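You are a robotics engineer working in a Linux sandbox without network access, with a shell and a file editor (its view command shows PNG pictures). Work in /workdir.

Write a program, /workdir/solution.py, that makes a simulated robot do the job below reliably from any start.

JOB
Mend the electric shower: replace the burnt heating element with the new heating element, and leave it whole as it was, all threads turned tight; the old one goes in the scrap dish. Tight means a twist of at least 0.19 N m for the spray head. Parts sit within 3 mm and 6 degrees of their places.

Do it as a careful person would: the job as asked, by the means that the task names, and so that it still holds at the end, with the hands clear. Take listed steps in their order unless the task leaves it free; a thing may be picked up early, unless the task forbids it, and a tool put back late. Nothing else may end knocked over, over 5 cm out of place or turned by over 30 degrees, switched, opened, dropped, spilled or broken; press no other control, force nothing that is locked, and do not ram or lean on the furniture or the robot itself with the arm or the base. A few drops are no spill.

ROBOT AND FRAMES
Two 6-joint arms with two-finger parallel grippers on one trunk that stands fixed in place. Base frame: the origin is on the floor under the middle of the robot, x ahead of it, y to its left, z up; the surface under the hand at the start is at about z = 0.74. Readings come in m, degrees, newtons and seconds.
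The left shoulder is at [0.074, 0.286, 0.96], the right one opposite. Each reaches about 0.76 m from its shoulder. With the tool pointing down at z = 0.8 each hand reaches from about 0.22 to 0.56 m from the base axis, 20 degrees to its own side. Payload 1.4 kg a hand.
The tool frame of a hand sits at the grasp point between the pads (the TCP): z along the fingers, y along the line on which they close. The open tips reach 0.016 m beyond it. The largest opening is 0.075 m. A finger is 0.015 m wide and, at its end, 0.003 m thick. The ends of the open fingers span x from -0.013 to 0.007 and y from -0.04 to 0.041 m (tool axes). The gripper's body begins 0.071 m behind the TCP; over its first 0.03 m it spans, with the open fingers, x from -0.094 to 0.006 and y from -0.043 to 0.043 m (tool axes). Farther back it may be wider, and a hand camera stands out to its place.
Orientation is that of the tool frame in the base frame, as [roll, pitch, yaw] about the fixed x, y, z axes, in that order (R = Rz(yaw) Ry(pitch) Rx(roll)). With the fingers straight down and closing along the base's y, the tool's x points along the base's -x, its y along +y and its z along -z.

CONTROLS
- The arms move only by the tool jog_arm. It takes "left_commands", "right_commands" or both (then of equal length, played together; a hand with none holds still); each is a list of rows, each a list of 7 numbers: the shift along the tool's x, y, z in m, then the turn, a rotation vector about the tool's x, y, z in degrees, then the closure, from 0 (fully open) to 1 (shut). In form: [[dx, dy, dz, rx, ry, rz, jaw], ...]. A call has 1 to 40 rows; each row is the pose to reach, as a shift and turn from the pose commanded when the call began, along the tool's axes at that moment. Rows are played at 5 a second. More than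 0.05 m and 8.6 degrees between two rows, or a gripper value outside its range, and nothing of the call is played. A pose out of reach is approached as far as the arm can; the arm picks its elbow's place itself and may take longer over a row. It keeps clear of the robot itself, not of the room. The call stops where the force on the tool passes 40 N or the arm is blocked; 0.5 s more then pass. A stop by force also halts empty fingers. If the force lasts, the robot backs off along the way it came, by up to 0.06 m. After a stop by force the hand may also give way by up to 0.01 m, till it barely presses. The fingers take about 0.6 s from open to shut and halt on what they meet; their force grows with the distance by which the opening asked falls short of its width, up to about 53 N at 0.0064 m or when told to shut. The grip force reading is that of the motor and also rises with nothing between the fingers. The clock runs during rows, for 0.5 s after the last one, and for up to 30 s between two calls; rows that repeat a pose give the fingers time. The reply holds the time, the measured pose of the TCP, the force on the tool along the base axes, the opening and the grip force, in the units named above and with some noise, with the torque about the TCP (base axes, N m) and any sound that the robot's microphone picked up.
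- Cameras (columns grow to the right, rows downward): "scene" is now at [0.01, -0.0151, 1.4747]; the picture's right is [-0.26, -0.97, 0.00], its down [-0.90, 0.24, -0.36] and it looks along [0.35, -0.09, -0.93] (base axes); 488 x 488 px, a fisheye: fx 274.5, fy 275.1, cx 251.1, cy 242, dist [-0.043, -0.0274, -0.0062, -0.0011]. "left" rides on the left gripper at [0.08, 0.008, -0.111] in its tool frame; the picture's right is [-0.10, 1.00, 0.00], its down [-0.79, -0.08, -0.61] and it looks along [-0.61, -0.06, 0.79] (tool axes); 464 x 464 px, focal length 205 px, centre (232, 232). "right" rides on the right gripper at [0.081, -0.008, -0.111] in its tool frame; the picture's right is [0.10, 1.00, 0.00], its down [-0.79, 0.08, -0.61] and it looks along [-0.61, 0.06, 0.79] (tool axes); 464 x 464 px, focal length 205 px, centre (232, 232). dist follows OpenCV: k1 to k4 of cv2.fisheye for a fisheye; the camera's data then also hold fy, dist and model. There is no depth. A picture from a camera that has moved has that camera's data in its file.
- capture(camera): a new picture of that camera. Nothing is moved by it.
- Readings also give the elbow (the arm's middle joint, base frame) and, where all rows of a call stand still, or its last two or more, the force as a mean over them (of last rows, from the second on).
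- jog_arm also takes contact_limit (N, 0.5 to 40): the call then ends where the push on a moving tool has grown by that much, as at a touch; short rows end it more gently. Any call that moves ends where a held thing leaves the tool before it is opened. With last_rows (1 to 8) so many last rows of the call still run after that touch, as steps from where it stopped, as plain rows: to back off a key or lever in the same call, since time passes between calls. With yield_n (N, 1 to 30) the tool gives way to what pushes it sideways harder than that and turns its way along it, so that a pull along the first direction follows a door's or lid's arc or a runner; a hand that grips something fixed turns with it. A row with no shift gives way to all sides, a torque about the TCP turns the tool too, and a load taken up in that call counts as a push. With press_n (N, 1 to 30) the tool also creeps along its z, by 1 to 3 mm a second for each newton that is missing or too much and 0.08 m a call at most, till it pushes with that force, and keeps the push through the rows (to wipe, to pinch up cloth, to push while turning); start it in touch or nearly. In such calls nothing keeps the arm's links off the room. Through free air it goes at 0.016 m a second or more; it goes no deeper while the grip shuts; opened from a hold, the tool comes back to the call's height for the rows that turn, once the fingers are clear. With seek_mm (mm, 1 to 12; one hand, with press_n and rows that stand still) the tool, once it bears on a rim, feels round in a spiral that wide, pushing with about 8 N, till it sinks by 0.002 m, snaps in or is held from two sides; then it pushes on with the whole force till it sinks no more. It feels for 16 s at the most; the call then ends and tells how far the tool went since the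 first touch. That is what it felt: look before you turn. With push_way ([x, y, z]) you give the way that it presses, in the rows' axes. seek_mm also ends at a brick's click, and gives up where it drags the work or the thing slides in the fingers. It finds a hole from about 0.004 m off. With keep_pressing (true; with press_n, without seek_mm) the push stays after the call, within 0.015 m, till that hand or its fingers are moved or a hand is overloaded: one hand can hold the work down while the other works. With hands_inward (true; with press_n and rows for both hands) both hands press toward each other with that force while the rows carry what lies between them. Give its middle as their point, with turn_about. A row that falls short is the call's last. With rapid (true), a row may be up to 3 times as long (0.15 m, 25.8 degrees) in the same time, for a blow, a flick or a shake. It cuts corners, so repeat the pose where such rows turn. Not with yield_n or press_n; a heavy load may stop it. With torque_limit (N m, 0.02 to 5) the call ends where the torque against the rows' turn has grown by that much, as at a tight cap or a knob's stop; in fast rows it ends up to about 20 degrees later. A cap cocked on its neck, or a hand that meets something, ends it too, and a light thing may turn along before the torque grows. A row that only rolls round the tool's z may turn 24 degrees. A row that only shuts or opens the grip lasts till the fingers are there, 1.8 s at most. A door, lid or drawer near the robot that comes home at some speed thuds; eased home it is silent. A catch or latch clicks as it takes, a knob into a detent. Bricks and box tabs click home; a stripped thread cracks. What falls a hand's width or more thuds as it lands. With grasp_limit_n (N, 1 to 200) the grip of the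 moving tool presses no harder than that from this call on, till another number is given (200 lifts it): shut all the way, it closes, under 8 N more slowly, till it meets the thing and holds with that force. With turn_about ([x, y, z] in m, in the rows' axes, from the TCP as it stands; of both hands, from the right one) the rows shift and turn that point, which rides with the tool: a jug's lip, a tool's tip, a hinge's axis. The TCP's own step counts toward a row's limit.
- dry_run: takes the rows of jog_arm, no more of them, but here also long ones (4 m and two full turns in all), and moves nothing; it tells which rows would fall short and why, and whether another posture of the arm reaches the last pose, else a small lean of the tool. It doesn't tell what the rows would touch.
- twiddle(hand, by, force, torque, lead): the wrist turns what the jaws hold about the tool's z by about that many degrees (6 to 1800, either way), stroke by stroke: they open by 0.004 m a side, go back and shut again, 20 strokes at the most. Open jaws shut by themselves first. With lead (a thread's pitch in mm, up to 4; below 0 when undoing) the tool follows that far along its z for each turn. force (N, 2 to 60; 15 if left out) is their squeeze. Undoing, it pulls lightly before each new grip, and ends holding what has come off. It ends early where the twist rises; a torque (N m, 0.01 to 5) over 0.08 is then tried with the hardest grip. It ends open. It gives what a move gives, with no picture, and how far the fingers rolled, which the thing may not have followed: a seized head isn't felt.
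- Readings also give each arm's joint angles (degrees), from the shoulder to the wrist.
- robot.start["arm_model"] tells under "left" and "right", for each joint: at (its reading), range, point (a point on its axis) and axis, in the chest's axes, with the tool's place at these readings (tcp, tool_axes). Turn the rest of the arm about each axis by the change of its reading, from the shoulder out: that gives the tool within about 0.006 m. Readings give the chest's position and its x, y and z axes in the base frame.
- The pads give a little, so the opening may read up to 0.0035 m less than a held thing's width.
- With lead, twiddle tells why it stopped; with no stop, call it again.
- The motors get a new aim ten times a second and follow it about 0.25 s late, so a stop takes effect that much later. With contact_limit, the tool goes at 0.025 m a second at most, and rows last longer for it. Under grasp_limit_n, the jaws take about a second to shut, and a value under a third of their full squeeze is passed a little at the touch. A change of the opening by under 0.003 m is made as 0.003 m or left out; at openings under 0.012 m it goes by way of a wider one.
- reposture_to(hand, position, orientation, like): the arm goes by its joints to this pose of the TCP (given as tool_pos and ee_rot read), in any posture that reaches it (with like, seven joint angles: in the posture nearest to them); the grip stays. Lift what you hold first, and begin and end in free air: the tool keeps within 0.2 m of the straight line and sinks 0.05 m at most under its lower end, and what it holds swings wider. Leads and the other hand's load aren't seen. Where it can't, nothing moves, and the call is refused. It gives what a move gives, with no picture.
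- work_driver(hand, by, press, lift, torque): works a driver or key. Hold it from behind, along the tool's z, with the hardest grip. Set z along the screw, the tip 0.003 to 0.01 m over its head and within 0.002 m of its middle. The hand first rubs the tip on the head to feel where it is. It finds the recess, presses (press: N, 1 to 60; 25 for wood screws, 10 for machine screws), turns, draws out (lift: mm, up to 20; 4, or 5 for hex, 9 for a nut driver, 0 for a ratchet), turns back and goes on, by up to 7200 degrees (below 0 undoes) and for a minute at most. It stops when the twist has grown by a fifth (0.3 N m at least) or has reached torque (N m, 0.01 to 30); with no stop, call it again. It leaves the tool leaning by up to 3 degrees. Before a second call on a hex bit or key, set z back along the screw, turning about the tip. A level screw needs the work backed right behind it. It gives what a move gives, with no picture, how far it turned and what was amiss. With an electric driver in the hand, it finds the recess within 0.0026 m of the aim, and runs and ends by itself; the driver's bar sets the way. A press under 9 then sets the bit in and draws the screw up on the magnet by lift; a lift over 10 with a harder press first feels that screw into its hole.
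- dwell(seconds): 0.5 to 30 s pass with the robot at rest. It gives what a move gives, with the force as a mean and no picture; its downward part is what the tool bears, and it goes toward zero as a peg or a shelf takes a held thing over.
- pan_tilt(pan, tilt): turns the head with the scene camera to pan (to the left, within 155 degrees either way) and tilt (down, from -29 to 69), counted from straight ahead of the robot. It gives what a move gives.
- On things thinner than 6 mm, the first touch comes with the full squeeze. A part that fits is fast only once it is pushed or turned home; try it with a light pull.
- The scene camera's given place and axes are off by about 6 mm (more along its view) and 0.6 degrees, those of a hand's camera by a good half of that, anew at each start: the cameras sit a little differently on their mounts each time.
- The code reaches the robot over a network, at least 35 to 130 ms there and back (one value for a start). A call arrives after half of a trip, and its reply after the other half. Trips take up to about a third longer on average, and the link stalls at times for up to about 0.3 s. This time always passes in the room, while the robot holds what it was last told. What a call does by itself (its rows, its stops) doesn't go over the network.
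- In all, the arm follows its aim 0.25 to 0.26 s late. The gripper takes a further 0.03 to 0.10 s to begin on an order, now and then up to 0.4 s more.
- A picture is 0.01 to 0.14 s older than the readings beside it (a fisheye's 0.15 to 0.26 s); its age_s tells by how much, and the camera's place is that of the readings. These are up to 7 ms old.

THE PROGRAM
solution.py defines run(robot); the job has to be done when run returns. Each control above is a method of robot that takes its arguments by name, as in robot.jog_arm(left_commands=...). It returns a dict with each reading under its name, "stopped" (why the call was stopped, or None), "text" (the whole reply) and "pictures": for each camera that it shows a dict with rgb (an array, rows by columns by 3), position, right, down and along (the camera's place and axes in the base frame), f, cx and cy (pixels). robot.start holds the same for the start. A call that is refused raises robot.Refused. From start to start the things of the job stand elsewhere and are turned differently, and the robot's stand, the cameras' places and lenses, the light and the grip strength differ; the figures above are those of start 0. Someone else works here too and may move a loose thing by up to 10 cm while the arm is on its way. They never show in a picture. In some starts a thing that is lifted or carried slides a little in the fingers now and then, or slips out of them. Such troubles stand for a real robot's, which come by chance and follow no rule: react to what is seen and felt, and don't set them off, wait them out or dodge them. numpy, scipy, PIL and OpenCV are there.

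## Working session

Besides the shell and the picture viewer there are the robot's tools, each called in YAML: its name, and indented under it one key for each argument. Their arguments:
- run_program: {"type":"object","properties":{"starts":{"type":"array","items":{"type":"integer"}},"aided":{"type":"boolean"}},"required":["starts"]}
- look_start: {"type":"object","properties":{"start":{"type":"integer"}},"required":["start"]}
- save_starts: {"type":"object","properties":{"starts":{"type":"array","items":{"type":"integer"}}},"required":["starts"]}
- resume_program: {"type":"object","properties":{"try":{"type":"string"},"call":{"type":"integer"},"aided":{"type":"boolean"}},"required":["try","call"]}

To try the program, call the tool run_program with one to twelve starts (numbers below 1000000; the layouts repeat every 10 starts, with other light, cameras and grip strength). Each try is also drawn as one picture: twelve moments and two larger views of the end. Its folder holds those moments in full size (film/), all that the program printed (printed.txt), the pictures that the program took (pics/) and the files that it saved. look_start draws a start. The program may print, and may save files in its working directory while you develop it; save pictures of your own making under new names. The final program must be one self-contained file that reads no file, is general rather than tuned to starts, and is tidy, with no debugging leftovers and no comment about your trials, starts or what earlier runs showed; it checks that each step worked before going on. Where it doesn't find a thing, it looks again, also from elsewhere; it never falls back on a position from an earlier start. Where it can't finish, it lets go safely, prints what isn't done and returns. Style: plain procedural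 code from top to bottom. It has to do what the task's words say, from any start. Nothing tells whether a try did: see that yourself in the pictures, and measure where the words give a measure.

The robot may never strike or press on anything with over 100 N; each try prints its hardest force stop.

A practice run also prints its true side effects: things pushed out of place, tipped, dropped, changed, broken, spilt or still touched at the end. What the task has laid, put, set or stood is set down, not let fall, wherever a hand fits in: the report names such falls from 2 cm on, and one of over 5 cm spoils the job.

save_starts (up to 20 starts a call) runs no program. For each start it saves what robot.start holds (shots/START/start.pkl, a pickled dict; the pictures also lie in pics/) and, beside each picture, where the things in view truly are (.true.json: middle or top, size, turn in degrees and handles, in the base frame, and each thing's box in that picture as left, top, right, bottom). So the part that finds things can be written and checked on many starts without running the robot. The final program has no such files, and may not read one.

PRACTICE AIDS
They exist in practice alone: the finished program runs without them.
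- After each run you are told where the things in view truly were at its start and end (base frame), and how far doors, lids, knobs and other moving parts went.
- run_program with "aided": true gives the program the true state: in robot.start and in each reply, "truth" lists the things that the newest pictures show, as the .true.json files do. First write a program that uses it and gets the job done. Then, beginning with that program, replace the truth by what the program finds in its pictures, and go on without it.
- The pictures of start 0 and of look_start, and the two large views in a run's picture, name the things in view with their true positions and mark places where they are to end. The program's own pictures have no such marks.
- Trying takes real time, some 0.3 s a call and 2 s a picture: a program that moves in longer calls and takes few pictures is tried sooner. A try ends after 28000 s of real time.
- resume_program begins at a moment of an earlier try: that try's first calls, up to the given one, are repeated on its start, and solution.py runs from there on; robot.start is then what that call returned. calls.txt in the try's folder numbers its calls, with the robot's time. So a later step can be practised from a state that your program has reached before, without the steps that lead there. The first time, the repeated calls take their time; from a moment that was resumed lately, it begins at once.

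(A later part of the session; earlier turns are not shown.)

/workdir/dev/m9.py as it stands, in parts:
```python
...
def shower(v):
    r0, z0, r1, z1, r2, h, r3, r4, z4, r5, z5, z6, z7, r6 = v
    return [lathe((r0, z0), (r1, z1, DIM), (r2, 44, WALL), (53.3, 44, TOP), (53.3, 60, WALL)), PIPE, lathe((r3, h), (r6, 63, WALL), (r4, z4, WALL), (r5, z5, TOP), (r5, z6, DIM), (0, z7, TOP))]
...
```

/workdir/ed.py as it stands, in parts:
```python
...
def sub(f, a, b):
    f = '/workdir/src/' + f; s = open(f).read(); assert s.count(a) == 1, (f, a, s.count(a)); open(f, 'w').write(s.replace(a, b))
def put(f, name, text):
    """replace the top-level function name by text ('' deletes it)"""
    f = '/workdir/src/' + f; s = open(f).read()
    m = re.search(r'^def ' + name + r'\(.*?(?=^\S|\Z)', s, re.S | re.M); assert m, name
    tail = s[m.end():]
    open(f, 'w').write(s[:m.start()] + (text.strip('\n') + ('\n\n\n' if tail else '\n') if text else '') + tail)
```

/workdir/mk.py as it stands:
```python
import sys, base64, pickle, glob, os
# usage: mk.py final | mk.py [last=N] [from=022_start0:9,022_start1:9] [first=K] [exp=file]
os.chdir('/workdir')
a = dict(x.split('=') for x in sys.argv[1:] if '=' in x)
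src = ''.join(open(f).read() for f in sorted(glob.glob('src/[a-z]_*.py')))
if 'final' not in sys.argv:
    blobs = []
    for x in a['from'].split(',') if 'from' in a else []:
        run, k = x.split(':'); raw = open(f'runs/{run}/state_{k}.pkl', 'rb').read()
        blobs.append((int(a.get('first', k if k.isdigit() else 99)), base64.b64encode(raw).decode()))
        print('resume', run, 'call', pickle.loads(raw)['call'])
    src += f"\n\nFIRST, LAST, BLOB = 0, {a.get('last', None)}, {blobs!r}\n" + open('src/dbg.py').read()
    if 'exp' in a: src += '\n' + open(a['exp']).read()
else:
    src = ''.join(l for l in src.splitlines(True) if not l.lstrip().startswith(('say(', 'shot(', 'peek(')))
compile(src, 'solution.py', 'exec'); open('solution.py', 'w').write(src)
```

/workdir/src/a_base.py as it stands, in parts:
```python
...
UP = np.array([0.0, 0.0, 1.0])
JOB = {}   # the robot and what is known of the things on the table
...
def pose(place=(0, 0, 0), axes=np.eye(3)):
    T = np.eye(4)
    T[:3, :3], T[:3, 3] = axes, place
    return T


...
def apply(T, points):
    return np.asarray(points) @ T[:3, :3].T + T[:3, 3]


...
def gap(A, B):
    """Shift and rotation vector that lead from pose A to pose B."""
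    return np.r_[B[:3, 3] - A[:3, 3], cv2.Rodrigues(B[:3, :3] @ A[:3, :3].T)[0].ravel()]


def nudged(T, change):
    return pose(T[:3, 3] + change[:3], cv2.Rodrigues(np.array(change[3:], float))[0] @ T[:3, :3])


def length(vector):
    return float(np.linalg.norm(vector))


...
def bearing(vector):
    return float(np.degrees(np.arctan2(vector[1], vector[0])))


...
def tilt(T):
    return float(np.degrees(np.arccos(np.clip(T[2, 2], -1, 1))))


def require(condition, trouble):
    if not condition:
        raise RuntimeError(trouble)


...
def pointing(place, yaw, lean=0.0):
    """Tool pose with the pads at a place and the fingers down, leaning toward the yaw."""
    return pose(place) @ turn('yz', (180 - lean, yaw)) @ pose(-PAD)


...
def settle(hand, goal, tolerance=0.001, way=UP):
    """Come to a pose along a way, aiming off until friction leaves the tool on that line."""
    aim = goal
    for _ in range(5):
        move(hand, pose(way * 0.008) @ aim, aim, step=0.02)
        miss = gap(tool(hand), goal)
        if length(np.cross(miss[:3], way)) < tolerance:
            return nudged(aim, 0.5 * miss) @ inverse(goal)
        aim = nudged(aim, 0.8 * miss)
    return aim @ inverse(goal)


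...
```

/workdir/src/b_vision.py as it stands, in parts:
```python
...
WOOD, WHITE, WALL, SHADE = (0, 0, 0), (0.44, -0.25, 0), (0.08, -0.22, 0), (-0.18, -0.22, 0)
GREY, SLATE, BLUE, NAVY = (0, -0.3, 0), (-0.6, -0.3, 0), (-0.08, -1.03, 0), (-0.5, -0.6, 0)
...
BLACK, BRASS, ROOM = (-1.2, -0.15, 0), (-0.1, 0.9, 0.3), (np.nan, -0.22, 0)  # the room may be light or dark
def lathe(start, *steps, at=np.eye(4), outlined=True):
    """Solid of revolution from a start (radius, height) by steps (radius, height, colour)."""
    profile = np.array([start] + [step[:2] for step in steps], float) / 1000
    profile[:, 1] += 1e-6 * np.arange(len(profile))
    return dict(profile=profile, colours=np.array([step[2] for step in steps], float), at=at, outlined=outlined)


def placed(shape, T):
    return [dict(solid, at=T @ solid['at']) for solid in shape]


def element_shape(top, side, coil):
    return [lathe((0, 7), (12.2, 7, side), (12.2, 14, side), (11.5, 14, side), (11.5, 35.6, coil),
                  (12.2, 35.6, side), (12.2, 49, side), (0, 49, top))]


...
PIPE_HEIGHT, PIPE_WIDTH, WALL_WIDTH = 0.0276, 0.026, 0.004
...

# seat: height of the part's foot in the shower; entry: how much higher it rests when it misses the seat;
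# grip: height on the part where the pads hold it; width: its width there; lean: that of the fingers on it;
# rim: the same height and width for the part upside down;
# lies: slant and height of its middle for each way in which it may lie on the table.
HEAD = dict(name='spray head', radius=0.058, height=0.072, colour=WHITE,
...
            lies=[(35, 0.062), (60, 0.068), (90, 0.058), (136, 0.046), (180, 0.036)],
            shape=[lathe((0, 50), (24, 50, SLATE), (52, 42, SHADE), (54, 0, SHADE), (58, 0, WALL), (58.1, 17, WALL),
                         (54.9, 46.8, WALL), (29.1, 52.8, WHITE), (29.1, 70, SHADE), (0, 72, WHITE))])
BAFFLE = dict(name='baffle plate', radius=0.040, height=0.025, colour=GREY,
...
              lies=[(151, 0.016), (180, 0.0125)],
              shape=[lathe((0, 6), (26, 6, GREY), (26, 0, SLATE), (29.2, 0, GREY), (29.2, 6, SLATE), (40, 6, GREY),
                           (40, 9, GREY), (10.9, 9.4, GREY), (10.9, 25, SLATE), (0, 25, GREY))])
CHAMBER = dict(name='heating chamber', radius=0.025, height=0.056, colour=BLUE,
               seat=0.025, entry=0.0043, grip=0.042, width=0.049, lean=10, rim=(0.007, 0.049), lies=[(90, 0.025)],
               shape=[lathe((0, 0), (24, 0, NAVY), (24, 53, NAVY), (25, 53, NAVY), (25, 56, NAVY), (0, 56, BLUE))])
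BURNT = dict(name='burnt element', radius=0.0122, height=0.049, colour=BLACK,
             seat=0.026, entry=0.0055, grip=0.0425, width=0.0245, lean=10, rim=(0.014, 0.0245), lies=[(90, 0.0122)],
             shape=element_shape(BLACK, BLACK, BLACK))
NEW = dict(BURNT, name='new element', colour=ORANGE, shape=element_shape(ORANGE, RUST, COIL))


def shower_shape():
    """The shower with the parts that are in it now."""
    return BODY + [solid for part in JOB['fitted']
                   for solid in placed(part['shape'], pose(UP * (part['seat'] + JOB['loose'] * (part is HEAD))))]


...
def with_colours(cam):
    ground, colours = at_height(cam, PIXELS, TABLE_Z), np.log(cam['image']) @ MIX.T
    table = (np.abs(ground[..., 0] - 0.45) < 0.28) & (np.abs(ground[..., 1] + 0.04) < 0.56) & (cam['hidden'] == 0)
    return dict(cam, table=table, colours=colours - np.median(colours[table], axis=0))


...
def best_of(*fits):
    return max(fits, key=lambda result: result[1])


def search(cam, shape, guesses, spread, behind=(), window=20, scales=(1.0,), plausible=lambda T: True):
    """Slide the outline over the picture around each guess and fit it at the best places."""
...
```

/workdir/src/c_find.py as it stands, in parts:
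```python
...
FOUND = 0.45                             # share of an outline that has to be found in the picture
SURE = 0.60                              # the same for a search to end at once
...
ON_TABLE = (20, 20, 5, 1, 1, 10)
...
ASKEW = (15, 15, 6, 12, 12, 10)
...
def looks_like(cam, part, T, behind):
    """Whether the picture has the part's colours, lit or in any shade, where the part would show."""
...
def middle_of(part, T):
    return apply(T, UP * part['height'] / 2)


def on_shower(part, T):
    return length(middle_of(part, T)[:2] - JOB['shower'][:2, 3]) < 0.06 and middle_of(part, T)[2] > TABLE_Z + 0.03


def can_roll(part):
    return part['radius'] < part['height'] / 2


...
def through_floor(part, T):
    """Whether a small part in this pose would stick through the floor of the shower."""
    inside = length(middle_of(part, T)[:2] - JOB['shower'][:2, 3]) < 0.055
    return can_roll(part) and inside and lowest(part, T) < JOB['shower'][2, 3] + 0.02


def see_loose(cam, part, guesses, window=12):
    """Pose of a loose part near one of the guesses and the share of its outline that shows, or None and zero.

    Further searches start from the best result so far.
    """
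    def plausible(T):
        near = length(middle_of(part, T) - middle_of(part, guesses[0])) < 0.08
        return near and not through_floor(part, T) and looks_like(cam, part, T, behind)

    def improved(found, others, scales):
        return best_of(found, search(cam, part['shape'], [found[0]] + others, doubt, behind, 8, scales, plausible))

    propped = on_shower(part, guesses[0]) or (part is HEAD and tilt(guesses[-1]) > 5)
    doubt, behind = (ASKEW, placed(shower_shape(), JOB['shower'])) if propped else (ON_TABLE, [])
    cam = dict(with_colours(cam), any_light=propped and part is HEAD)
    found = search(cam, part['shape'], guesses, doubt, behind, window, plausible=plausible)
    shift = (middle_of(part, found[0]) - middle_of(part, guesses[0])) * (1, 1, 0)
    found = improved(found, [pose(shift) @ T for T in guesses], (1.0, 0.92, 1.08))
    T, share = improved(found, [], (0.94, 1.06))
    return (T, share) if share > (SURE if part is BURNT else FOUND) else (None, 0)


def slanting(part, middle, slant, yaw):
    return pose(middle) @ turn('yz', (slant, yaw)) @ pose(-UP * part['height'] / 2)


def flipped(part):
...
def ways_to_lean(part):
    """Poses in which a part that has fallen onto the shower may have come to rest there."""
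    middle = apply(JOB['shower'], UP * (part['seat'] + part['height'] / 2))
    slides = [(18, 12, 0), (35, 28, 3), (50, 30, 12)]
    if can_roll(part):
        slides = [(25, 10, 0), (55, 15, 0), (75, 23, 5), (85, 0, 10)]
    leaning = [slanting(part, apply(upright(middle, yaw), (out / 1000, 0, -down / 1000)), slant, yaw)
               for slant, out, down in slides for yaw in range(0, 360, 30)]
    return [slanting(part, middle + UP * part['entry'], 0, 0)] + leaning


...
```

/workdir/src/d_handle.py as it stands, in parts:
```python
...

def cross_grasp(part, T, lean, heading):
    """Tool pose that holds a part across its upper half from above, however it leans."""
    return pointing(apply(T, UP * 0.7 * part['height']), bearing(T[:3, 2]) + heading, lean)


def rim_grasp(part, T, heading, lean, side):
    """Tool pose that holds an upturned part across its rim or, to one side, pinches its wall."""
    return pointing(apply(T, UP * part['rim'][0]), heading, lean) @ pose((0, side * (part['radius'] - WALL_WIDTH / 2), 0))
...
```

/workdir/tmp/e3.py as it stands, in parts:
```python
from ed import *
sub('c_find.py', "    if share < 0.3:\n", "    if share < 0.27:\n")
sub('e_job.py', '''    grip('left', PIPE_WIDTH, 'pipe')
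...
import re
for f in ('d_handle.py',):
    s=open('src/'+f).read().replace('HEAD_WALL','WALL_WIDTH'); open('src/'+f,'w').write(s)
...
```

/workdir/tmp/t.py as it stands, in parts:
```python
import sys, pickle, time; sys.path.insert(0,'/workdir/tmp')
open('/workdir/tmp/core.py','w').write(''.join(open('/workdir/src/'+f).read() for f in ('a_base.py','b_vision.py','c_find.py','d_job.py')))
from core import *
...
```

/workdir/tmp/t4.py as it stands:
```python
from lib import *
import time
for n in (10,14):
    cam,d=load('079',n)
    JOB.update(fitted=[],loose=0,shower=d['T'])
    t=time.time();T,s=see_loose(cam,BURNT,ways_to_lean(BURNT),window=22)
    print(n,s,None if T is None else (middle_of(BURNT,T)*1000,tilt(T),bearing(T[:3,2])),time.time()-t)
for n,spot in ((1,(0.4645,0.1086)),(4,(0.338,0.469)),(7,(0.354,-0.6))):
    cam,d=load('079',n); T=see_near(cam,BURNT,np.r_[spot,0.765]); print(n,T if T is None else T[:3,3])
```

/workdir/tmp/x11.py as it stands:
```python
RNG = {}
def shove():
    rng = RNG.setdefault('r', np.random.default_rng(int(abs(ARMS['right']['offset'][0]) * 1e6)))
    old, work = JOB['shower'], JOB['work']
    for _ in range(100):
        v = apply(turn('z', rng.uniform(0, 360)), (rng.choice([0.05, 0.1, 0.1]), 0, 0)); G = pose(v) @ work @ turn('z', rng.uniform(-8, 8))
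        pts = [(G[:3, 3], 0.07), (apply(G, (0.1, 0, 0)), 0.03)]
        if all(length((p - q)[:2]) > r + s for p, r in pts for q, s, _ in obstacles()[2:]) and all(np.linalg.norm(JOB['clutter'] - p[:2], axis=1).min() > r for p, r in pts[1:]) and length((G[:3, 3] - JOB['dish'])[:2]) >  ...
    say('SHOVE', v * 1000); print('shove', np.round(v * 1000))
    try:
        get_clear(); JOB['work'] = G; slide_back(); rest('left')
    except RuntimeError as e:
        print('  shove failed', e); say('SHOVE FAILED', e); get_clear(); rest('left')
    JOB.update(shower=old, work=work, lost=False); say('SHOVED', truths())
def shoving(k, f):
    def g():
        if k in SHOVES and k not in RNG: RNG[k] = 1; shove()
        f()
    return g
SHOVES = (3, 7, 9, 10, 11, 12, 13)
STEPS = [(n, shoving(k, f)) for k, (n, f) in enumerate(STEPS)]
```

```bash
cd /workdir && grep -E "^v|TROUB|grip|heard" runs/080_start220/log.txt | cut -c1-150 | sed 's/ \+/ /g' | head -48
```

```text
TROUBLE lay the burnt element in the dish the burnt element has slipped out of the fingers
v1 locate/see_near/see_loose share 0.11 [394. 470.7 745.4] yaw0.0 tilt[ 0. -0.2]
v2 see_near/see_loose/improved share 0.13 [375.9 473.4 751.2] yaw-2.5 tilt[57.3 -1.7]
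v3 see_near/see_loose/improved share 0.13 [395.5 468.2 766. ] yaw-2.6 tilt[57.3 -1.5]
v4 locate/see_near/see_loose share 0.04 [ 352.4 -614.1 753.9] yaw90.7 tilt[-3.8 57.2]
v5 see_near/see_loose/improved share 0.05 [ 346.4 -626.4 770.6] yaw93.2 tilt[-5.5 57. ]
v6 see_near/see_loose/improved share 0.05 [ 346.5 -626.6 770.2] yaw91.8 tilt[-5.2 57.1]
v7 locate/see_near/see_loose share 0.12 [432. 471.1 758.5] yaw-0.4 tilt[57.3 -0.3]
v8 see_near/see_loose/improved share 0.14 [435.3 465.9 782. ] yaw-1.6 tilt[57.3 -1.4]
v9 see_near/see_loose/improved share 0.14 [433.6 465.4 784.2] yaw-1.5 tilt[57.3 -1.3]
v10 locate/see_near/see_loose share 0.52 [242.3 244.8 755.3] yaw84.2 tilt[ 1.5 57.3]
v11 see_near/see_loose/improved share 0.53 [240.2 244.5 757.7] yaw80.3 tilt[ 1.7 57.3]
v12 see_near/see_loose/improved share 0.53 [239.2 244.3 758.9] yaw54.4 tilt[ 1.7 57.3]
v13 locate/see_near/see_loose share 0.53 [242. 244.9 755.8] yaw81.2 tilt[ 1.3 57.3]
v14 see_near/see_loose/improved share 0.53 [240. 244.4 757.9] yaw79.8 tilt[ 1.7 57.3]
v15 see_near/see_loose/improved share 0.53 [239.1 244.2 759. ] yaw75.4 tilt[ 1.7 57.3]
v16 locate/see_near/see_loose share 0.48 [240. 234. 757.3] yaw87.1 tilt[ 2. 57.3]
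v17 see_near/see_loose/improved share 0.53 [239.3 244.3 758.7] yaw82.6 tilt[ 1.7 57.3]
v18 see_near/see_loose/improved share 0.53 [238.9 244.2 759.3] yaw-90.3 tilt[ 1.7 57.3]
v19 locate/see_near/see_loose share 0.10 [604.2 455.9 754.3] yaw99.5 tilt[-8.9 56.6]
v20 see_near/see_loose/improved share 0.13 [597.4 473.5 754.8] yaw-0.8 tilt[57.3 -0.5]
v21 see_near/see_loose/improved share 0.13 [587. 473.3 769.9] yaw-0.8 tilt[57.3 -0.3]
v22 pick_up/locate/look_on_shower share 0.76 [374.7 -39.9 741.9] yaw100.5 tilt[-0.2 -0.6]
v23 locate/look_on_shower/see_loose share 0.70 [381.9 -33.9 772.4] yaw-33.6 tilt[35.3 -3.9]
v24 look_on_shower/see_loose/improved share 0.70 [381.8 -33.9 772.4] yaw1.1 tilt[35.7 -3.7]
v25 look_on_shower/see_loose/improved share 0.69 [378.5 -36.3 777. ] yaw1.0 tilt[38.6 -2. ]
v26 scrap/pick_up/see_loose share 0.66 [388.8 -27.8 771.2] yaw3.1 tilt[40.5 -8.2]
v27 pick_up/see_loose/improved share 0.61 [377.8 -33.5 775.9] yaw3.7 tilt[47.5 -2.4]
v28 pick_up/see_loose/improved share 0.68 [385.3 -28.1 770.9] yaw3.4 tilt[40.2 -9.6]
 #282 t388 close_on/grip/jaws r n1 p[411.8 -30.3 810.3] lag[ 4. 2.9 25. ][ 2.3 -0.2 -1.4] F[1.9, -1.2, 6.7] T[0.04, 0.0, -0.01] w0.0 
TROUBLE lay the burnt element in the dish the fingers missed the burnt element
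v29 pick_up/locate/look_on_shower share 0.77 [370.8 -32.5 742. ] yaw100.7 tilt[-0.3 -0.6]
v30 locate/look_on_shower/see_loose share 0.72 [374. -28.8 777.3] yaw0.3 tilt[40.1 -2. ]
v31 look_on_shower/see_loose/improved share 0.72 [374.7 -28.4 776.4] yaw0.3 tilt[39.2 -2.2]
v32 look_on_shower/see_loose/improved share 0.72 [374.9 -28.3 776.1] yaw0.3 tilt[39.1 -2.2]
v33 scrap/pick_up/see_loose share 0.65 [377.6 -30. 772.8] yaw-2.2 tilt[40.5 7.7]
v34 pick_up/see_loose/improved share 0.65 [379.1 -29.9 770.7] yaw-1.9 tilt[39.2 7.8]
v35 pick_up/see_loose/improved share 0.65 [379.1 -29.9 770.7] yaw-1.9 tilt[39.2 7.8]
 #303 t410 close_on/grip/jaws r n1 p[398.2 -10.1 818.8] lag[ 3. 3.2 14.5][ 1.3 -1.4 -0.2] F[-0.6, -0.9, 2.6] T[0.03, -0.02, -0.03] w0.0 
TROUBLE lay the burnt element in the dish the fingers missed the burnt element
v36 pick_up/locate/look_on_shower share 0.77 [370.6 -31.3 742.2] yaw101.0 tilt[-0.2 -0.7]
v37 locate/look_on_shower/see_loose share 0.76 [378.3 -27. 772.7] yaw-33.8 tilt[35.7 -3.2]
v38 look_on_shower/see_loose/improved share 0.75 [378.7 -26.9 772.2] yaw-33.6 tilt[35.3 -3.2]
v39 look_on_shower/see_loose/improved share 0.75 [376.7 -28. 774.8] yaw-34.8 tilt[37.8 -2. ]
v40 scrap/pick_up/see_loose share 0.36 [374.1 -49.9 777. ] yaw-32.7 tilt[33.3 -8.1]
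v41 pick_up/see_loose/improved share 0.58 [375. -32. 777.7] yaw-38.6 tilt[43.6 -2.6]
v42 pick_up/see_loose/improved share 0.63 [375.1 -26.6 774.1] yaw-44.2 tilt[48.6 -2.8]
TROUBLE lay the burnt element in the dish a place is out of reach of the right hand
```

```bash
cd /workdir && python3 - <<'E'
from ed import *
sub('c_find.py', '''    slides = [(18, 12, 0), (35, 28, 3), (50, 30, 12)]
    if can_roll(part):
        slides = [(25, 10, 0), (55, 15, 0), (75, 23, 5), (85, 0, 10)]
''', '')
sub('c_find.py', "for slant, out, down in slides for yaw", "for slant, out, down in part['leans'] for yaw")
s=open('src/b_vision.py').read()
a=s.index('# seat: height of'); b=s.index('NEW = dict(BURNT')
s=s[:a]+'''# seat: height of the part's foot in the shower; entry: how much higher it rests when it misses the seat;
# grip: height on the part where the pads hold it; width: its width there; lean: that of the fingers on it;
# rim: the same height and width for the part upside down;
# lies: slant and height of its middle for each way in which it may lie on the table;
# leans: slant, and mm by which its middle is off the axis and lower, for each way in which it may lean in the shower.
HEAD = dict(name='spray head', radius=0.058, height=0.072, colour=WHITE,
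            seat=0.046, entry=0.014, grip=0.0625, width=0.058, lean=0, rim=(0.007, WALL_WIDTH),
            lies=[(35, 0.062), (60, 0.068), (90, 0.058), (136, 0.046), (180, 0.036)],
            leans=[(18, 12, 0), (35, 28, 3), (50, 30, 12)],
            shape=[lathe((0, 50), (24, 50, SLATE), (52, 42, SHADE), (54, 0, SHADE), (58, 0, WALL), (58.1, 17, WALL),
                         (54.9, 46.8, WALL), (29.1, 52.8, WHITE), (29.1, 70, SHADE), (0, 72, WHITE))])
BAFFLE = dict(name='baffle plate', radius=0.040, height=0.025, colour=GREY,
              seat=0.075, entry=0.005, grip=0.020, width=0.022, lean=10, rim=(-0.002, 0.0585),
              lies=[(151, 0.016), (180, 0.0125)], leans=HEAD['leans'],
              shape=[lathe((0, 6), (26, 6, GREY), (26, 0, SLATE), (29.2, 0, GREY), (29.2, 6, SLATE), (40, 6, GREY),
                           (40, 9, GREY), (10.9, 9.4, GREY), (10.9, 25, SLATE), (0, 25, GREY))])
CHAMBER = dict(name='heating chamber', radius=0.025, height=0.056, colour=BLUE,
               seat=0.025, entry=0.0043, grip=0.042, width=0.049, lean=10, rim=(0.007, 0.049),
               lies=[(90, 0.025)], leans=[(25, 10, 0), (55, 15, 0), (85, 0, 10)],
               shape=[lathe((0, 0), (24, 0, NAVY), (24, 53, NAVY), (25, 53, NAVY), (25, 56, NAVY), (0, 56, BLUE))])
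BURNT = dict(name='burnt element', radius=0.0122, height=0.049, colour=BLACK,
             seat=0.026, entry=0.0055, grip=0.0425, width=0.0245, lean=10, rim=(0.014, 0.0245),
             lies=[(90, 0.0122)], leans=[(75, 23, 5), (90, 0, 5)], shape=element_shape(BLACK, BLACK, BLACK))
'''+s[b:]
open('src/b_vision.py','w').write(s)
sub('c_find.py', '''    doubt, behind = (ASKEW, placed(shower_shape(), JOB['shower'])) if propped else (ON_TABLE, [])
''', '''    doubt = ASKEW if propped and part not in (BURNT, NEW) else ON_TABLE
    behind = placed(shower_shape(), JOB['shower']) if propped else []
''')
E
python3 - < tmp/t4.py; cat > tmp/x13.py <<'E'
_r = restore
def restore(robot, blob):
    _r(robot, blob); JOB['last seen'][BURNT['name']] = JOB['shower'][:3, 3]
E
python3 mk.py from=076_start220:7 last=9 exp=tmp/x13.py
```

```text
10 0.749925426856754 (array([398.5, -31.7, 780.1]), 89.58368017368635, 15.138976186441377) 0.9258198738098145
14 0.6674968124458344 (array([397.4, -34.4, 790.7]), 89.77836396782047, 3.8508478227721166) 0.9599134922027588
1 None
4 None
7 None
resume 076_start220 call 227
```

resume_program:
  try: "076_start220"
  call: 227
  aided: true

```text
start 220: the program ran to its end; ended at 574 s after 191 calls; force stops 3, the hardest at 40 N; side effects: none; picture: runs/081_start220/film.png
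truly, at the start (base frame, m): electric shower middle [0.537, -0.132, 0.77], turned -80.0 degrees; new heating element middle [0.512, -0.335, 0.771], turned -67.0 degrees; spray head middle [0.54, -0.15, 0.822], turned -80.0 degrees; scrap dish top [0.483, 0.173, 0.744], turned -76.0 degrees; card holder middle [0.512, -0.335, 0.747], turned -67.0 degrees; scrap dish middle [0.483, 0.173, 0.752], turned -76.0 degrees
truly, at the end (base frame, m): electric shower middle [0.368, -0.012, 0.77], turned -74.0 degrees; baffle plate middle [0.364, -0.411, 0.752], turned -110.0 degrees; new heating element middle [0.512, -0.335, 0.771], turned -67.0 degrees; heating chamber middle [0.444, -0.187, 0.768], turned -68.0 degrees; spray head middle [0.329, -0.27, 0.776], turned -5.0 degrees; burnt heating element middle [0.395, -0.023, 0.785], turned -86.0 degrees; scrap dish top [0.483, 0.173, 0.744], turned -76.0 degrees; card holder middle [0.512, -0.335, 0.747], turned -67.0 degrees; scrap dish middle [0.483, 0.173, 0.752], turned -76.0 degrees
Trouble in the step "lay the burnt element in the dish": the burnt element has slipped out of the fingers
Trouble in the step "lay the burnt element in the dish": the fingers missed the burnt element
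Trouble in the step "lay the burnt element in the dish": a move was stopped: stopped in row 3 (right hand): the force on the tool passed its limit at 40 N (the readings are from after the stop); the commanded pose is now the measured one
Trouble in the step "lay the burnt element in the dish": a move was stopped: stopped in row 2 (right hand): the force on the tool passed its limit at 40 N (the readings are from after the stop); the commanded pose is now the measured one
Trouble in the step "lay the burnt element in the dish": the fingers missed the burnt element
Trouble in the step "lay the burnt element in the dish": a move was stopped: stopped in row 1 (right hand): the force on the tool passed its limit at 40 N (the readings are from after the stop); the commanded pose is now the measured one
Not done: lay the burnt element in the dish, fit the new element
```

```bash
cd /workdir && grep -v improved runs/081_start220/log.txt | cut -c1-200 | sed 's/ \+/ /g' | sed -n '14,66p'
```

```text
 #241 t341 survey/rest/travel r n16 p[ 255.7 -383.2 982.2] lag[-0. -1.7 -0.9][ 0. -0.3 -0.3] F[-0.8, 0.2, -0.3] T[0.02, -0.01, -0.01] w0.0239 
 dish [491.9 159.6 744. ] [ 99.4 132.4]
 #243 t342 look_on_shower/look_down_at/jaws r n1 p[ 255.9 -382.3 982.9] lag[ 0.2 -0.8 -0.2][-0. -0.1 -0.1] F[0.1, 0.6, -0.4] T[-0.01, 0.0, -0.01] w0.0747 
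 #245 t345 look_on_shower/look_down_at/travel r n12 p[373.9 -32.7 915.6] lag[-0.1 -0.3 4.3][ 0.3 -0.3 -0.4] F[2.0, 1.2, 0.2] T[-0.01, 0.03, -0.02] w0.0747 
v1 pick_up/locate/look_on_shower share 0.77 [374.1 -39.7 741.9] yaw100.6 tilt[-0.3 -0.5]
v2 locate/look_on_shower/see_loose share 0.73 [372.7 -38.7 781.6] yaw10.6 tilt[54.4 10.3]
 #247 t350 pick_up/rest/travel r n11 p[ 256.3 -381.1 982.4] lag[ 0.6 0.4 -0.7][-0.1 -0.3 0. ] F[-0.4, 0.4, -0.3] T[-0.02, -0.02, -0.04] w0.0747 
 #248 t350 hold_pipe/watch_shower/jaws l n1 p[236. 340.3 982.1] lag[ 0.6 -0.2 -1.1][ 0. 0. -0.1] F[-0.8, -1.0, -0.8] T[0.05, -0.02, -0.01] w0.0749 
 #249 t354 hold_pipe/watch_shower/travel l n16 p[341.9 111.6 871.4] lag[1.7 1.5 1.7][ 0.1 -0.2 0.4] F[1.2, -0.6, 0.2] T[0.07, 0.06, 0.05] w0.0749 
v5 hold_pipe/see_at_work/see_shower share 0.67 [375.4 -41.6 737.7] yaw101.4 tilt[-0.3 0.2]
 #251 t356 pick_up/hold_pipe/jaws l n1 p[341.2 110.7 871.4] lag[1. 0.6 1.7][ 0.1 -0.2 0.2] F[0.1, -0.5, 1.0] T[0.01, -0.01, -0.01] w0.0547 
 #252 t358 pick_up/hold_pipe/settle l n7 p[352.9 60.5 772.9] lag[0.6 0.3 1. ][ 0.2 -0.3 0. ] F[0.1, 0.1, 2.3] T[0.01, -0.01, 0.02] w0.0547 
 #253 t358 scrap/pick_up/hold_pipe l n1 p[353.5 61. 764.6] lag[1.6 1. 1.2][ 0.3 -0.4 0. ] F[0.3, 0.8, 0.7] T[-0.04, 0.04, -0.01] w0.0547 
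 #254 t359 hold_pipe/grip/jaws l n1 p[352.8 59.9 764.9] lag[ 0.9 -0.1 1.5][-0.1 -0.3 0.1] F[-0.5, 0.0, 0.0] T[0.02, 0.02, -0.02] w0.0262 
 #256 t360 scrap/pick_up/jaws r n1 p[ 256.6 -380.9 982.7] lag[ 0.9 0.6 -0.4][-0.1 -0.1 0. ] F[0.2, 0.8, -0.5] T[0.0, -0.03, -0.02] w0.0486 
 #257 t364 scrap/pick_up/travel r n14 p[399.9 -19.9 843.9] lag[0.6 0.8 3.7][ 0.2 -0.2 0. ] F[-0.3, -0.3, 1.4] T[-0.01, 0.03, -0.05] w0.0486 
v6 scrap/pick_up/see_loose share 0.69 [382.9 -36.8 774.4] yaw8.9 tilt[54.7 8.6]
 #259 t366 scrap/pick_up/travel r n5 p[410.9 -17.8 833.5] lag[0.5 1.5 3.4][ 0.3 -0.3 0.4] F[-1.6, -1.7, -0.3] T[-0.03, 0.07, -0.03] w0.0486 
v9 scrap/pick_up/see_loose share 0.59 [383.4 -37.2 774.1] yaw7.7 tilt[55. 7.5]
 #261 t367 scrap/pick_up/settle r n2 p[409.5 -18.8 817.2] lag[-0.1 1.5 8.6][ 0.3 -0.2 0.3] F[1.6, 0.2, 4.3] T[0.11, 0.04, -0.02] w0.0486 
 #262 t368 scrap/pick_up/settle r n2 p[409.7 -18.9 816.8] lag[ 0. 2.6 15. ][ 0.4 -0.3 0.4] F[-0.3, -1.8, 5.2] T[0.06, 0.05, 0.0] w0.0486 
 #263 t369 scrap/pick_up/settle r n2 p[409.9 -19.1 817.2] lag[ 0.3 3.5 22. ][ 0.9 -0.7 0.5] F[2.2, 2.2, 5.0] T[-0.14, 0.0, -0.05] w0.0486 
 #264 t370 scrap/pick_up/settle r n2 p[409.7 -19. 816.6] lag[ 0.4 4.6 28.2][ 1.3 -1. 0.5] F[1.4, -0.4, 8.2] T[-0.19, 0.01, 0.04] w0.0486 
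 #265 t371 scrap/pick_up/settle r n2 p[409.6 -19.3 816.1] lag[ 0.4 5.4 34.1][ 1.5 -1.1 0.5] F[0.3, -1.4, 11.0] T[0.0, -0.03, 0.09] w0.0486 
 #266 t372 scrap/pick_up r n1 p[409.4 -19.3 814.5] lag[ 0.5 6.6 56.6][ 1.7 -1.2 0.6] F[-3.4, -2.7, 19.1] T[-0.01, -0.07, 0.17] w0.0486 
 #267 t373 close_on/grip/jaws r n1 p[411.6 -18.4 817.9] lag[ 2.7 7.5 60. ][ 3. -1.3 0.2] F[-1.4, -1.7, 22.2] T[0.03, -0.03, -0.02] w0.0 
TROUBLE lay the burnt element in the dish the fingers missed the burnt element
 #268 t374 get_clear/relax l n2 p[352.8 60.1 765.1] lag[ 0. -0. -1.7][0.1 0.1 0. ] F[0.5, 0.3, 0.5] T[-0.08, -0.08, 0.01] w0.026 
 #268 t374 get_clear/relax r n2 p[410.7 -18.9 821.9] lag[-0.9 -0.5 2. ][0.1 0.3 0. ] F[0.2, 0.7, -0.8] T[0.0, -0.01, -0.04] w0.0 
 #269 t375 get_clear/jaws r n1 p[411.5 -19.2 821.1] lag[-0.1 -0.8 1.2][ 0.1 0.2 -0.1] F[-0.2, -0.9, 0.2] T[-0.01, 0.03, 0.0] w0.0239 
 #270 t376 get_clear r n3 p[410.8 -20.2 844.4] lag[-0.5 -0.8 -5.6][-0.3 0.7 -0.1] F[0.1, 0.3, -0.2] T[0.03, -0.01, 0.01] w0.0239 
 #271 t377 get_clear/jaws l n1 p[352.7 60.6 765.1] lag[-0.1 0.5 -1.7][ 0.1 0.2 -0. ] F[0.7, -0.3, -0.5] T[-0.03, -0.02, -0.01] w0.0502 
 #272 t379 get_clear l n3 p[348.3 81.5 784.5] lag[ 1. -0.7 -1.7][ 0.2 -0.1 0.1] F[1.0, -0.9, -0.2] T[0.02, 0.0, 0.02] w0.0502 
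 #274 t380 get_clear/lift r n4 p[411.3 -20.5 896.1] lag[ 0.4 -0.8 -3.5][ 0. 0.3 -0.1] F[-0.2, -0.3, -0.1] T[0.02, -0.01, -0.01] w0.0239 
 #276 t382 get_clear/lift l n8 p[345.8 81.8 891.5] lag[-1.6 -0.4 -3.2][ 0.4 0.2 -0. ] F[1.0, -0.8, -1.0] T[0.02, 0.0, -0.05] w0.0502 
== 7r3 call 276 t=382.5 electric [0.367, -0.017, 0.77] y-77.0 t0 [0.74, 0.8] | baffle pl [0.364, -0.411, 0.752] y-110.0 t0 [0.74, 0.765] | new heati [0.512, -0.335, 0.771] y-67.0 t0 [0.747, 0.796] | 
 #277 t386 survey/rest/travel l n16 p[235.6 340.6 982.4] lag[ 0.1 -0.4 0.1][-0.1 -0.3 -0.2] F[0.4, -1.4, 0.4] T[0.02, 0.01, 0.07] w0.0502 
 #278 t389 survey/rest/travel r n12 p[ 255.9 -382.5 981.8] lag[ 0.2 -1. -1.3][-0. -0. -0.2] F[-0.1, 0.4, -1.2] T[-0.03, 0.0, -0.02] w0.0239 
 dish [491.9 159.6 744. ] [ 99.4 132.4]
 #280 t391 look_on_shower/look_down_at/jaws r n1 p[ 255.3 -382.3 982.1] lag[-0.4 -0.8 -1. ][ 0.1 0.1 -0.3] F[-1.7, 1.3, -1.8] T[-0.05, -0.05, 0.02] w0.075 
 #282 t394 look_on_shower/look_down_at/travel r n12 p[370.8 -32.7 914.2] lag[ 0.7 -0.4 2.9][ 0.1 -0.1 -0.1] F[-0.9, 0.2, 0.7] T[-0.01, 0.06, 0.02] w0.075 
v12 pick_up/locate/look_on_shower share 0.78 [375.4 -39. 741.4] yaw101.1 tilt[-0.3 -0.5]
v13 locate/look_on_shower/see_loose share 0.72 [373.3 -42.4 790.7] yaw9.1 tilt[55. 16.1]
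 #284 t398 pick_up/rest/travel r n11 p[ 255.8 -380.8 982.4] lag[ 0.1 0.7 -0.7][-0.1 -0.3 -0.2] F[-0.5, 1.3, -0.4] T[0.01, -0.04, -0.01] w0.075 
 #285 t399 hold_pipe/watch_shower/jaws l n1 p[235.5 340.4 982.7] lag[ 0. -0.6 0.4][-0.1 -0.2 -0.2] F[-1.0, -0.9, -1.0] T[0.02, -0.04, 0.01] w0.075 
 #286 t403 hold_pipe/watch_shower/travel l n16 p[341.3 111.2 871.1] lag[1. 0.7 1.9][ 0.2 -0.2 0.7] F[-0.8, -0.3, 0.7] T[0.03, 0.04, 0.02] w0.075 
v16 hold_pipe/see_at_work/see_shower share 0.64 [376. -42.6 737.8] yaw101.6 tilt[-0.3 0.3]
 #288 t404 pick_up/hold_pipe/jaws l n1 p[341.2 111.1 871.2] lag[0.9 0.6 2. ][ 0.2 -0.2 0.6] F[-0.1, -0.8, -0.3] T[0.04, -0.01, 0.0] w0.0549 
 #289 t406 pick_up/hold_pipe/settle l n7 p[354.4 60.8 773. ] lag[1.9 1.7 1.2][ 0.3 -0.5 0.1] F[0.0, 1.2, 0.9] T[0.01, 0.04, -0.02] w0.0549 
 #290 t407 pick_up/hold_pipe/settle l n2 p[353. 59.7 772.3] lag[2. 1.9 1.4][ 0.1 -0.6 0.3] F[-2.0, -0.5, 1.0] T[-0.04, -0.06, 0.05] w0.0549 
 #291 t408 scrap/pick_up/hold_pipe l n1 p[351.2 59.3 763.2] lag[0.5 1.8 0.5][ 0.3 -0.1 0.2] F[-1.8, 0.4, 0.7] T[0.05, -0.01, 0.08] w0.0549 
 #292 t409 hold_pipe/grip/jaws l n1 p[352.3 58.2 764.2] lag[1.6 0.7 1.5][-0.2 -0.4 0.2] F[-0.6, 0.8, 0.9] T[0.03, -0.08, 0.0] w0.026 
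 #294 t410 scrap/pick_up/jaws r n1 p[ 255.7 -380.5 982. ] lag[-0. 1. -1.1][-0. -0. -0.1] F[-1.0, 0.3, -0.3] T[0.0, 0.0, 0.0] w0.049 
```

```bash
cd /workdir && python3 - <<'E'
from ed import *
put('c_find.py', 'see_loose', '''
def see_loose(cam, part, guesses, window=12):
    """Pose of a loose part near one of the guesses and the share of its outline that shows, or None and zero.

    Further searches, also nearer and farther, start from the best result so far.
    An element in the shower needs none, as the shower tells how far away it is.
    """
    def plausible(T):
        near = length(middle_of(part, T) - middle_of(part, guesses[0])) < 0.08
        return near and not through_floor(part, T) and looks_like(cam, part, T, behind)

    def improved(found, others, scales):
        return best_of(found, search(cam, part['shape'], [found[0]] + others, doubt, behind, 8, scales, plausible))

    propped = on_shower(part, guesses[0]) or (part is HEAD and tilt(guesses[-1]) > 5)
    doubt, behind = (ASKEW, placed(shower_shape(), JOB['shower'])) if propped else (ON_TABLE, [])
    cam = dict(with_colours(cam), any_light=propped and part is HEAD)
    if propped and part in (BURNT, NEW):
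        T, share = search(cam, part['shape'], guesses, (8, 8, 1, 1, 1, 10), behind, 8, plausible=plausible)
    else:
        found = search(cam, part['shape'], guesses, doubt, behind, window, plausible=plausible)
        shift = (middle_of(part, found[0]) - middle_of(part, guesses[0])) * (1, 1, 0)
        found = improved(found, [pose(shift) @ T for T in guesses], (1.0, 0.92, 1.08))
        T, share = improved(found, [], (0.94, 1.06))
    return (T, share) if share > (SURE if part is BURNT and not propped else FOUND) else (None, 0)
''')
put('d_handle.py', 'cross_grasp', '''
def cross_grasp(part, T, lean, heading):
    """Tool pose that holds a part in the shower across from above, however it leans, and well away from the wall."""
    spots = apply(T, np.outer(np.linspace(0.3 if tilt(T) > 60 else 0.7, 0.7, 9), UP * part['height']))
    spot = min(spots, key=lambda spot: length(spot[:2] - JOB['shower'][:2, 3]))
    return pointing(spot, bearing(T[:3, 2]) + heading, lean)
''')
sub('a_base.py', '''        aim = nudged(aim, 0.8 * miss)
''', '''        aim = nudged(aim, 0.8 * miss)
        require(length(gap(goal, aim)[:3]) < 0.02, f'something is in the way of the {hand} hand')
''')
E
python3 - < tmp/t4.py; python3 mk.py from=076_start220:7 last=9 exp=tmp/x13.py; python3 - <<'E'
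import glob,re,numpy as np
M=[]
for f in glob.glob('runs/073_*/log.txt')+glob.glob('runs/078_*/log.txt')+glob.glob('runs/076_*/log.txt'):
    for l in open(f):
        m=re.match(r'  #\d+ t\d+ (\S*settle) . n\d+ p\[.*?\] lag\[(.*?)\]',l)
        if m: M.append((np.linalg.norm([float(x) for x in m.group(2).split()]).round(1),m.group(1),f[5:17]))
M.sort(reverse=True); print(len(M),[m for m in M if m[2]!='076_start220'][:14])
E
```

```text
10 0.7211224096343394 (array([395.6, -34.2, 786.7]), 75.14424538804145, 10.18562569369369) 0.47405076026916504
14 0.6033424356356493 (array([380.8, -37.9, 786.4]), 90.14499237761976, 1.925093056275465) 0.41252946853637695
1 None
4 None
7 None
resume 076_start220 call 227
970 [(np.float64(131.5), 'fit_part/set_in/settle', '076_start228'), (np.float64(131.3), 'fit_part/set_in/settle', '076_start221'), (np.float64(97.3), 'fit_part/set_in/settle', '076_start228'), (np.float64(96.2), 'fit_part/set_in/settle', '076_start221'), (np.float64(88.9), 'fit_part/set_in/settle', '076_start224'), (np.float64(79.3), 'fit_part/set_in/settle', '076_start228'), (np.float64(74.1), 'fit_part/set_in/settle', '076_start224'), (np.float64(70.9), 'fit_part/set_in/settle', '076_start221'), (np.float64(68.0), 'fit_part/set_in/settle', '076_start221'), (np.float64(67.9), 'fit_part/set_in/settle', '076_start221'), (np.float64(58.3), 'fit_part/set_in/settle', '076_start224'), (np.float64(58.2), 'fit_part/set_in/settle', '076_start228'), (np.float64(41.6), 'fit_part/set_in/settle', '076_start224'), (np.float64(40.4), 'fit_part/set_in/settle', '076_start221')]
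```

resume_program:
  try: "076_start220"
  call: 227
  aided: true

```text
start 220: the program ran to its end; ended at 488 s after 132 calls; force stops 0; side effects: none; picture: runs/082_start220/film.png
truly, at the start (base frame, m): electric shower middle [0.537, -0.132, 0.77], turned -80.0 degrees; new heating element middle [0.512, -0.335, 0.771], turned -67.0 degrees; spray head middle [0.54, -0.15, 0.822], turned -80.0 degrees; scrap dish top [0.483, 0.173, 0.744], turned -76.0 degrees; card holder middle [0.512, -0.335, 0.747], turned -67.0 degrees; scrap dish middle [0.483, 0.173, 0.752], turned -76.0 degrees
truly, at the end (base frame, m): electric shower middle [0.358, -0.017, 0.77], turned -70.0 degrees; new heating element middle [0.364, -0.033, 0.791], turned -72.0 degrees; heating chamber middle [0.444, -0.187, 0.768], turned -68.0 degrees; spray head middle [0.329, -0.27, 0.776], turned -5.0 degrees; burnt heating element middle [0.483, 0.169, 0.757], turned -106.0 degrees; scrap dish top [0.483, 0.173, 0.744], turned -76.0 degrees; scrap dish middle [0.483, 0.173, 0.752], turned -76.0 degrees; card holder middle [0.508, -0.334, 0.747], turned -67.0 degrees; leaflet middle [0.805, -0.071, 0.873], turned -96.0 degrees
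truly, parts that move: kitchen light switch slides from 0 (shut) to 4 (open) mm: -0 at the start, -0 to -0 on the way, -0 at the end
Trouble in the step "lay the burnt element in the dish": the burnt element has slipped out of the fingers
The shower is mended.
```

```bash
cd /workdir && python3 - <<'E'
import glob,re,numpy as np
M=[]
for f in glob.glob('runs/073_*/log.txt')+glob.glob('runs/078_*/log.txt')+glob.glob('runs/082_*/log.txt'):
    first=None
    for l in open(f):
        m=re.match(r'  #\d+ t\d+ (\S*settle) . n\d+ p\[(.*?)\] lag\[(.*?)\]',l)
        if m:
            c=np.array(m.group(2).split(),float)-np.array(m.group(3).split(),float)
            if first is None: first=c
            M.append((float(np.linalg.norm(c-first).round(1)),m.group(1),f[5:17]))
        else: first=None
M.sort(reverse=True); print(len(M),M[:8])
E
rm -rf runs/079* runs/080* runs/081*; python3 mk.py exp=tmp/x11.py
```

```text
479 [(8.8, 'bring_closer/carry_shower/settle', '073_start209'), (6.2, 'bring_closer/carry_shower/settle', '073_start209'), (5.3, 'pull_out/grip_seated/settle', '073_start212'), (5.2, 'take_off_head/hold_pipe/settle', '073_start208'), (5.0, 'fetch/hand_over/settle', '078_start228'), (4.8, 'pull_out/hold_pipe/settle', '073_start207'), (4.4, 'take_off_head/hold_pipe/settle', '073_start208'), (4.3, 'fit_part/hook_on_head/settle', '073_start208')]
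```

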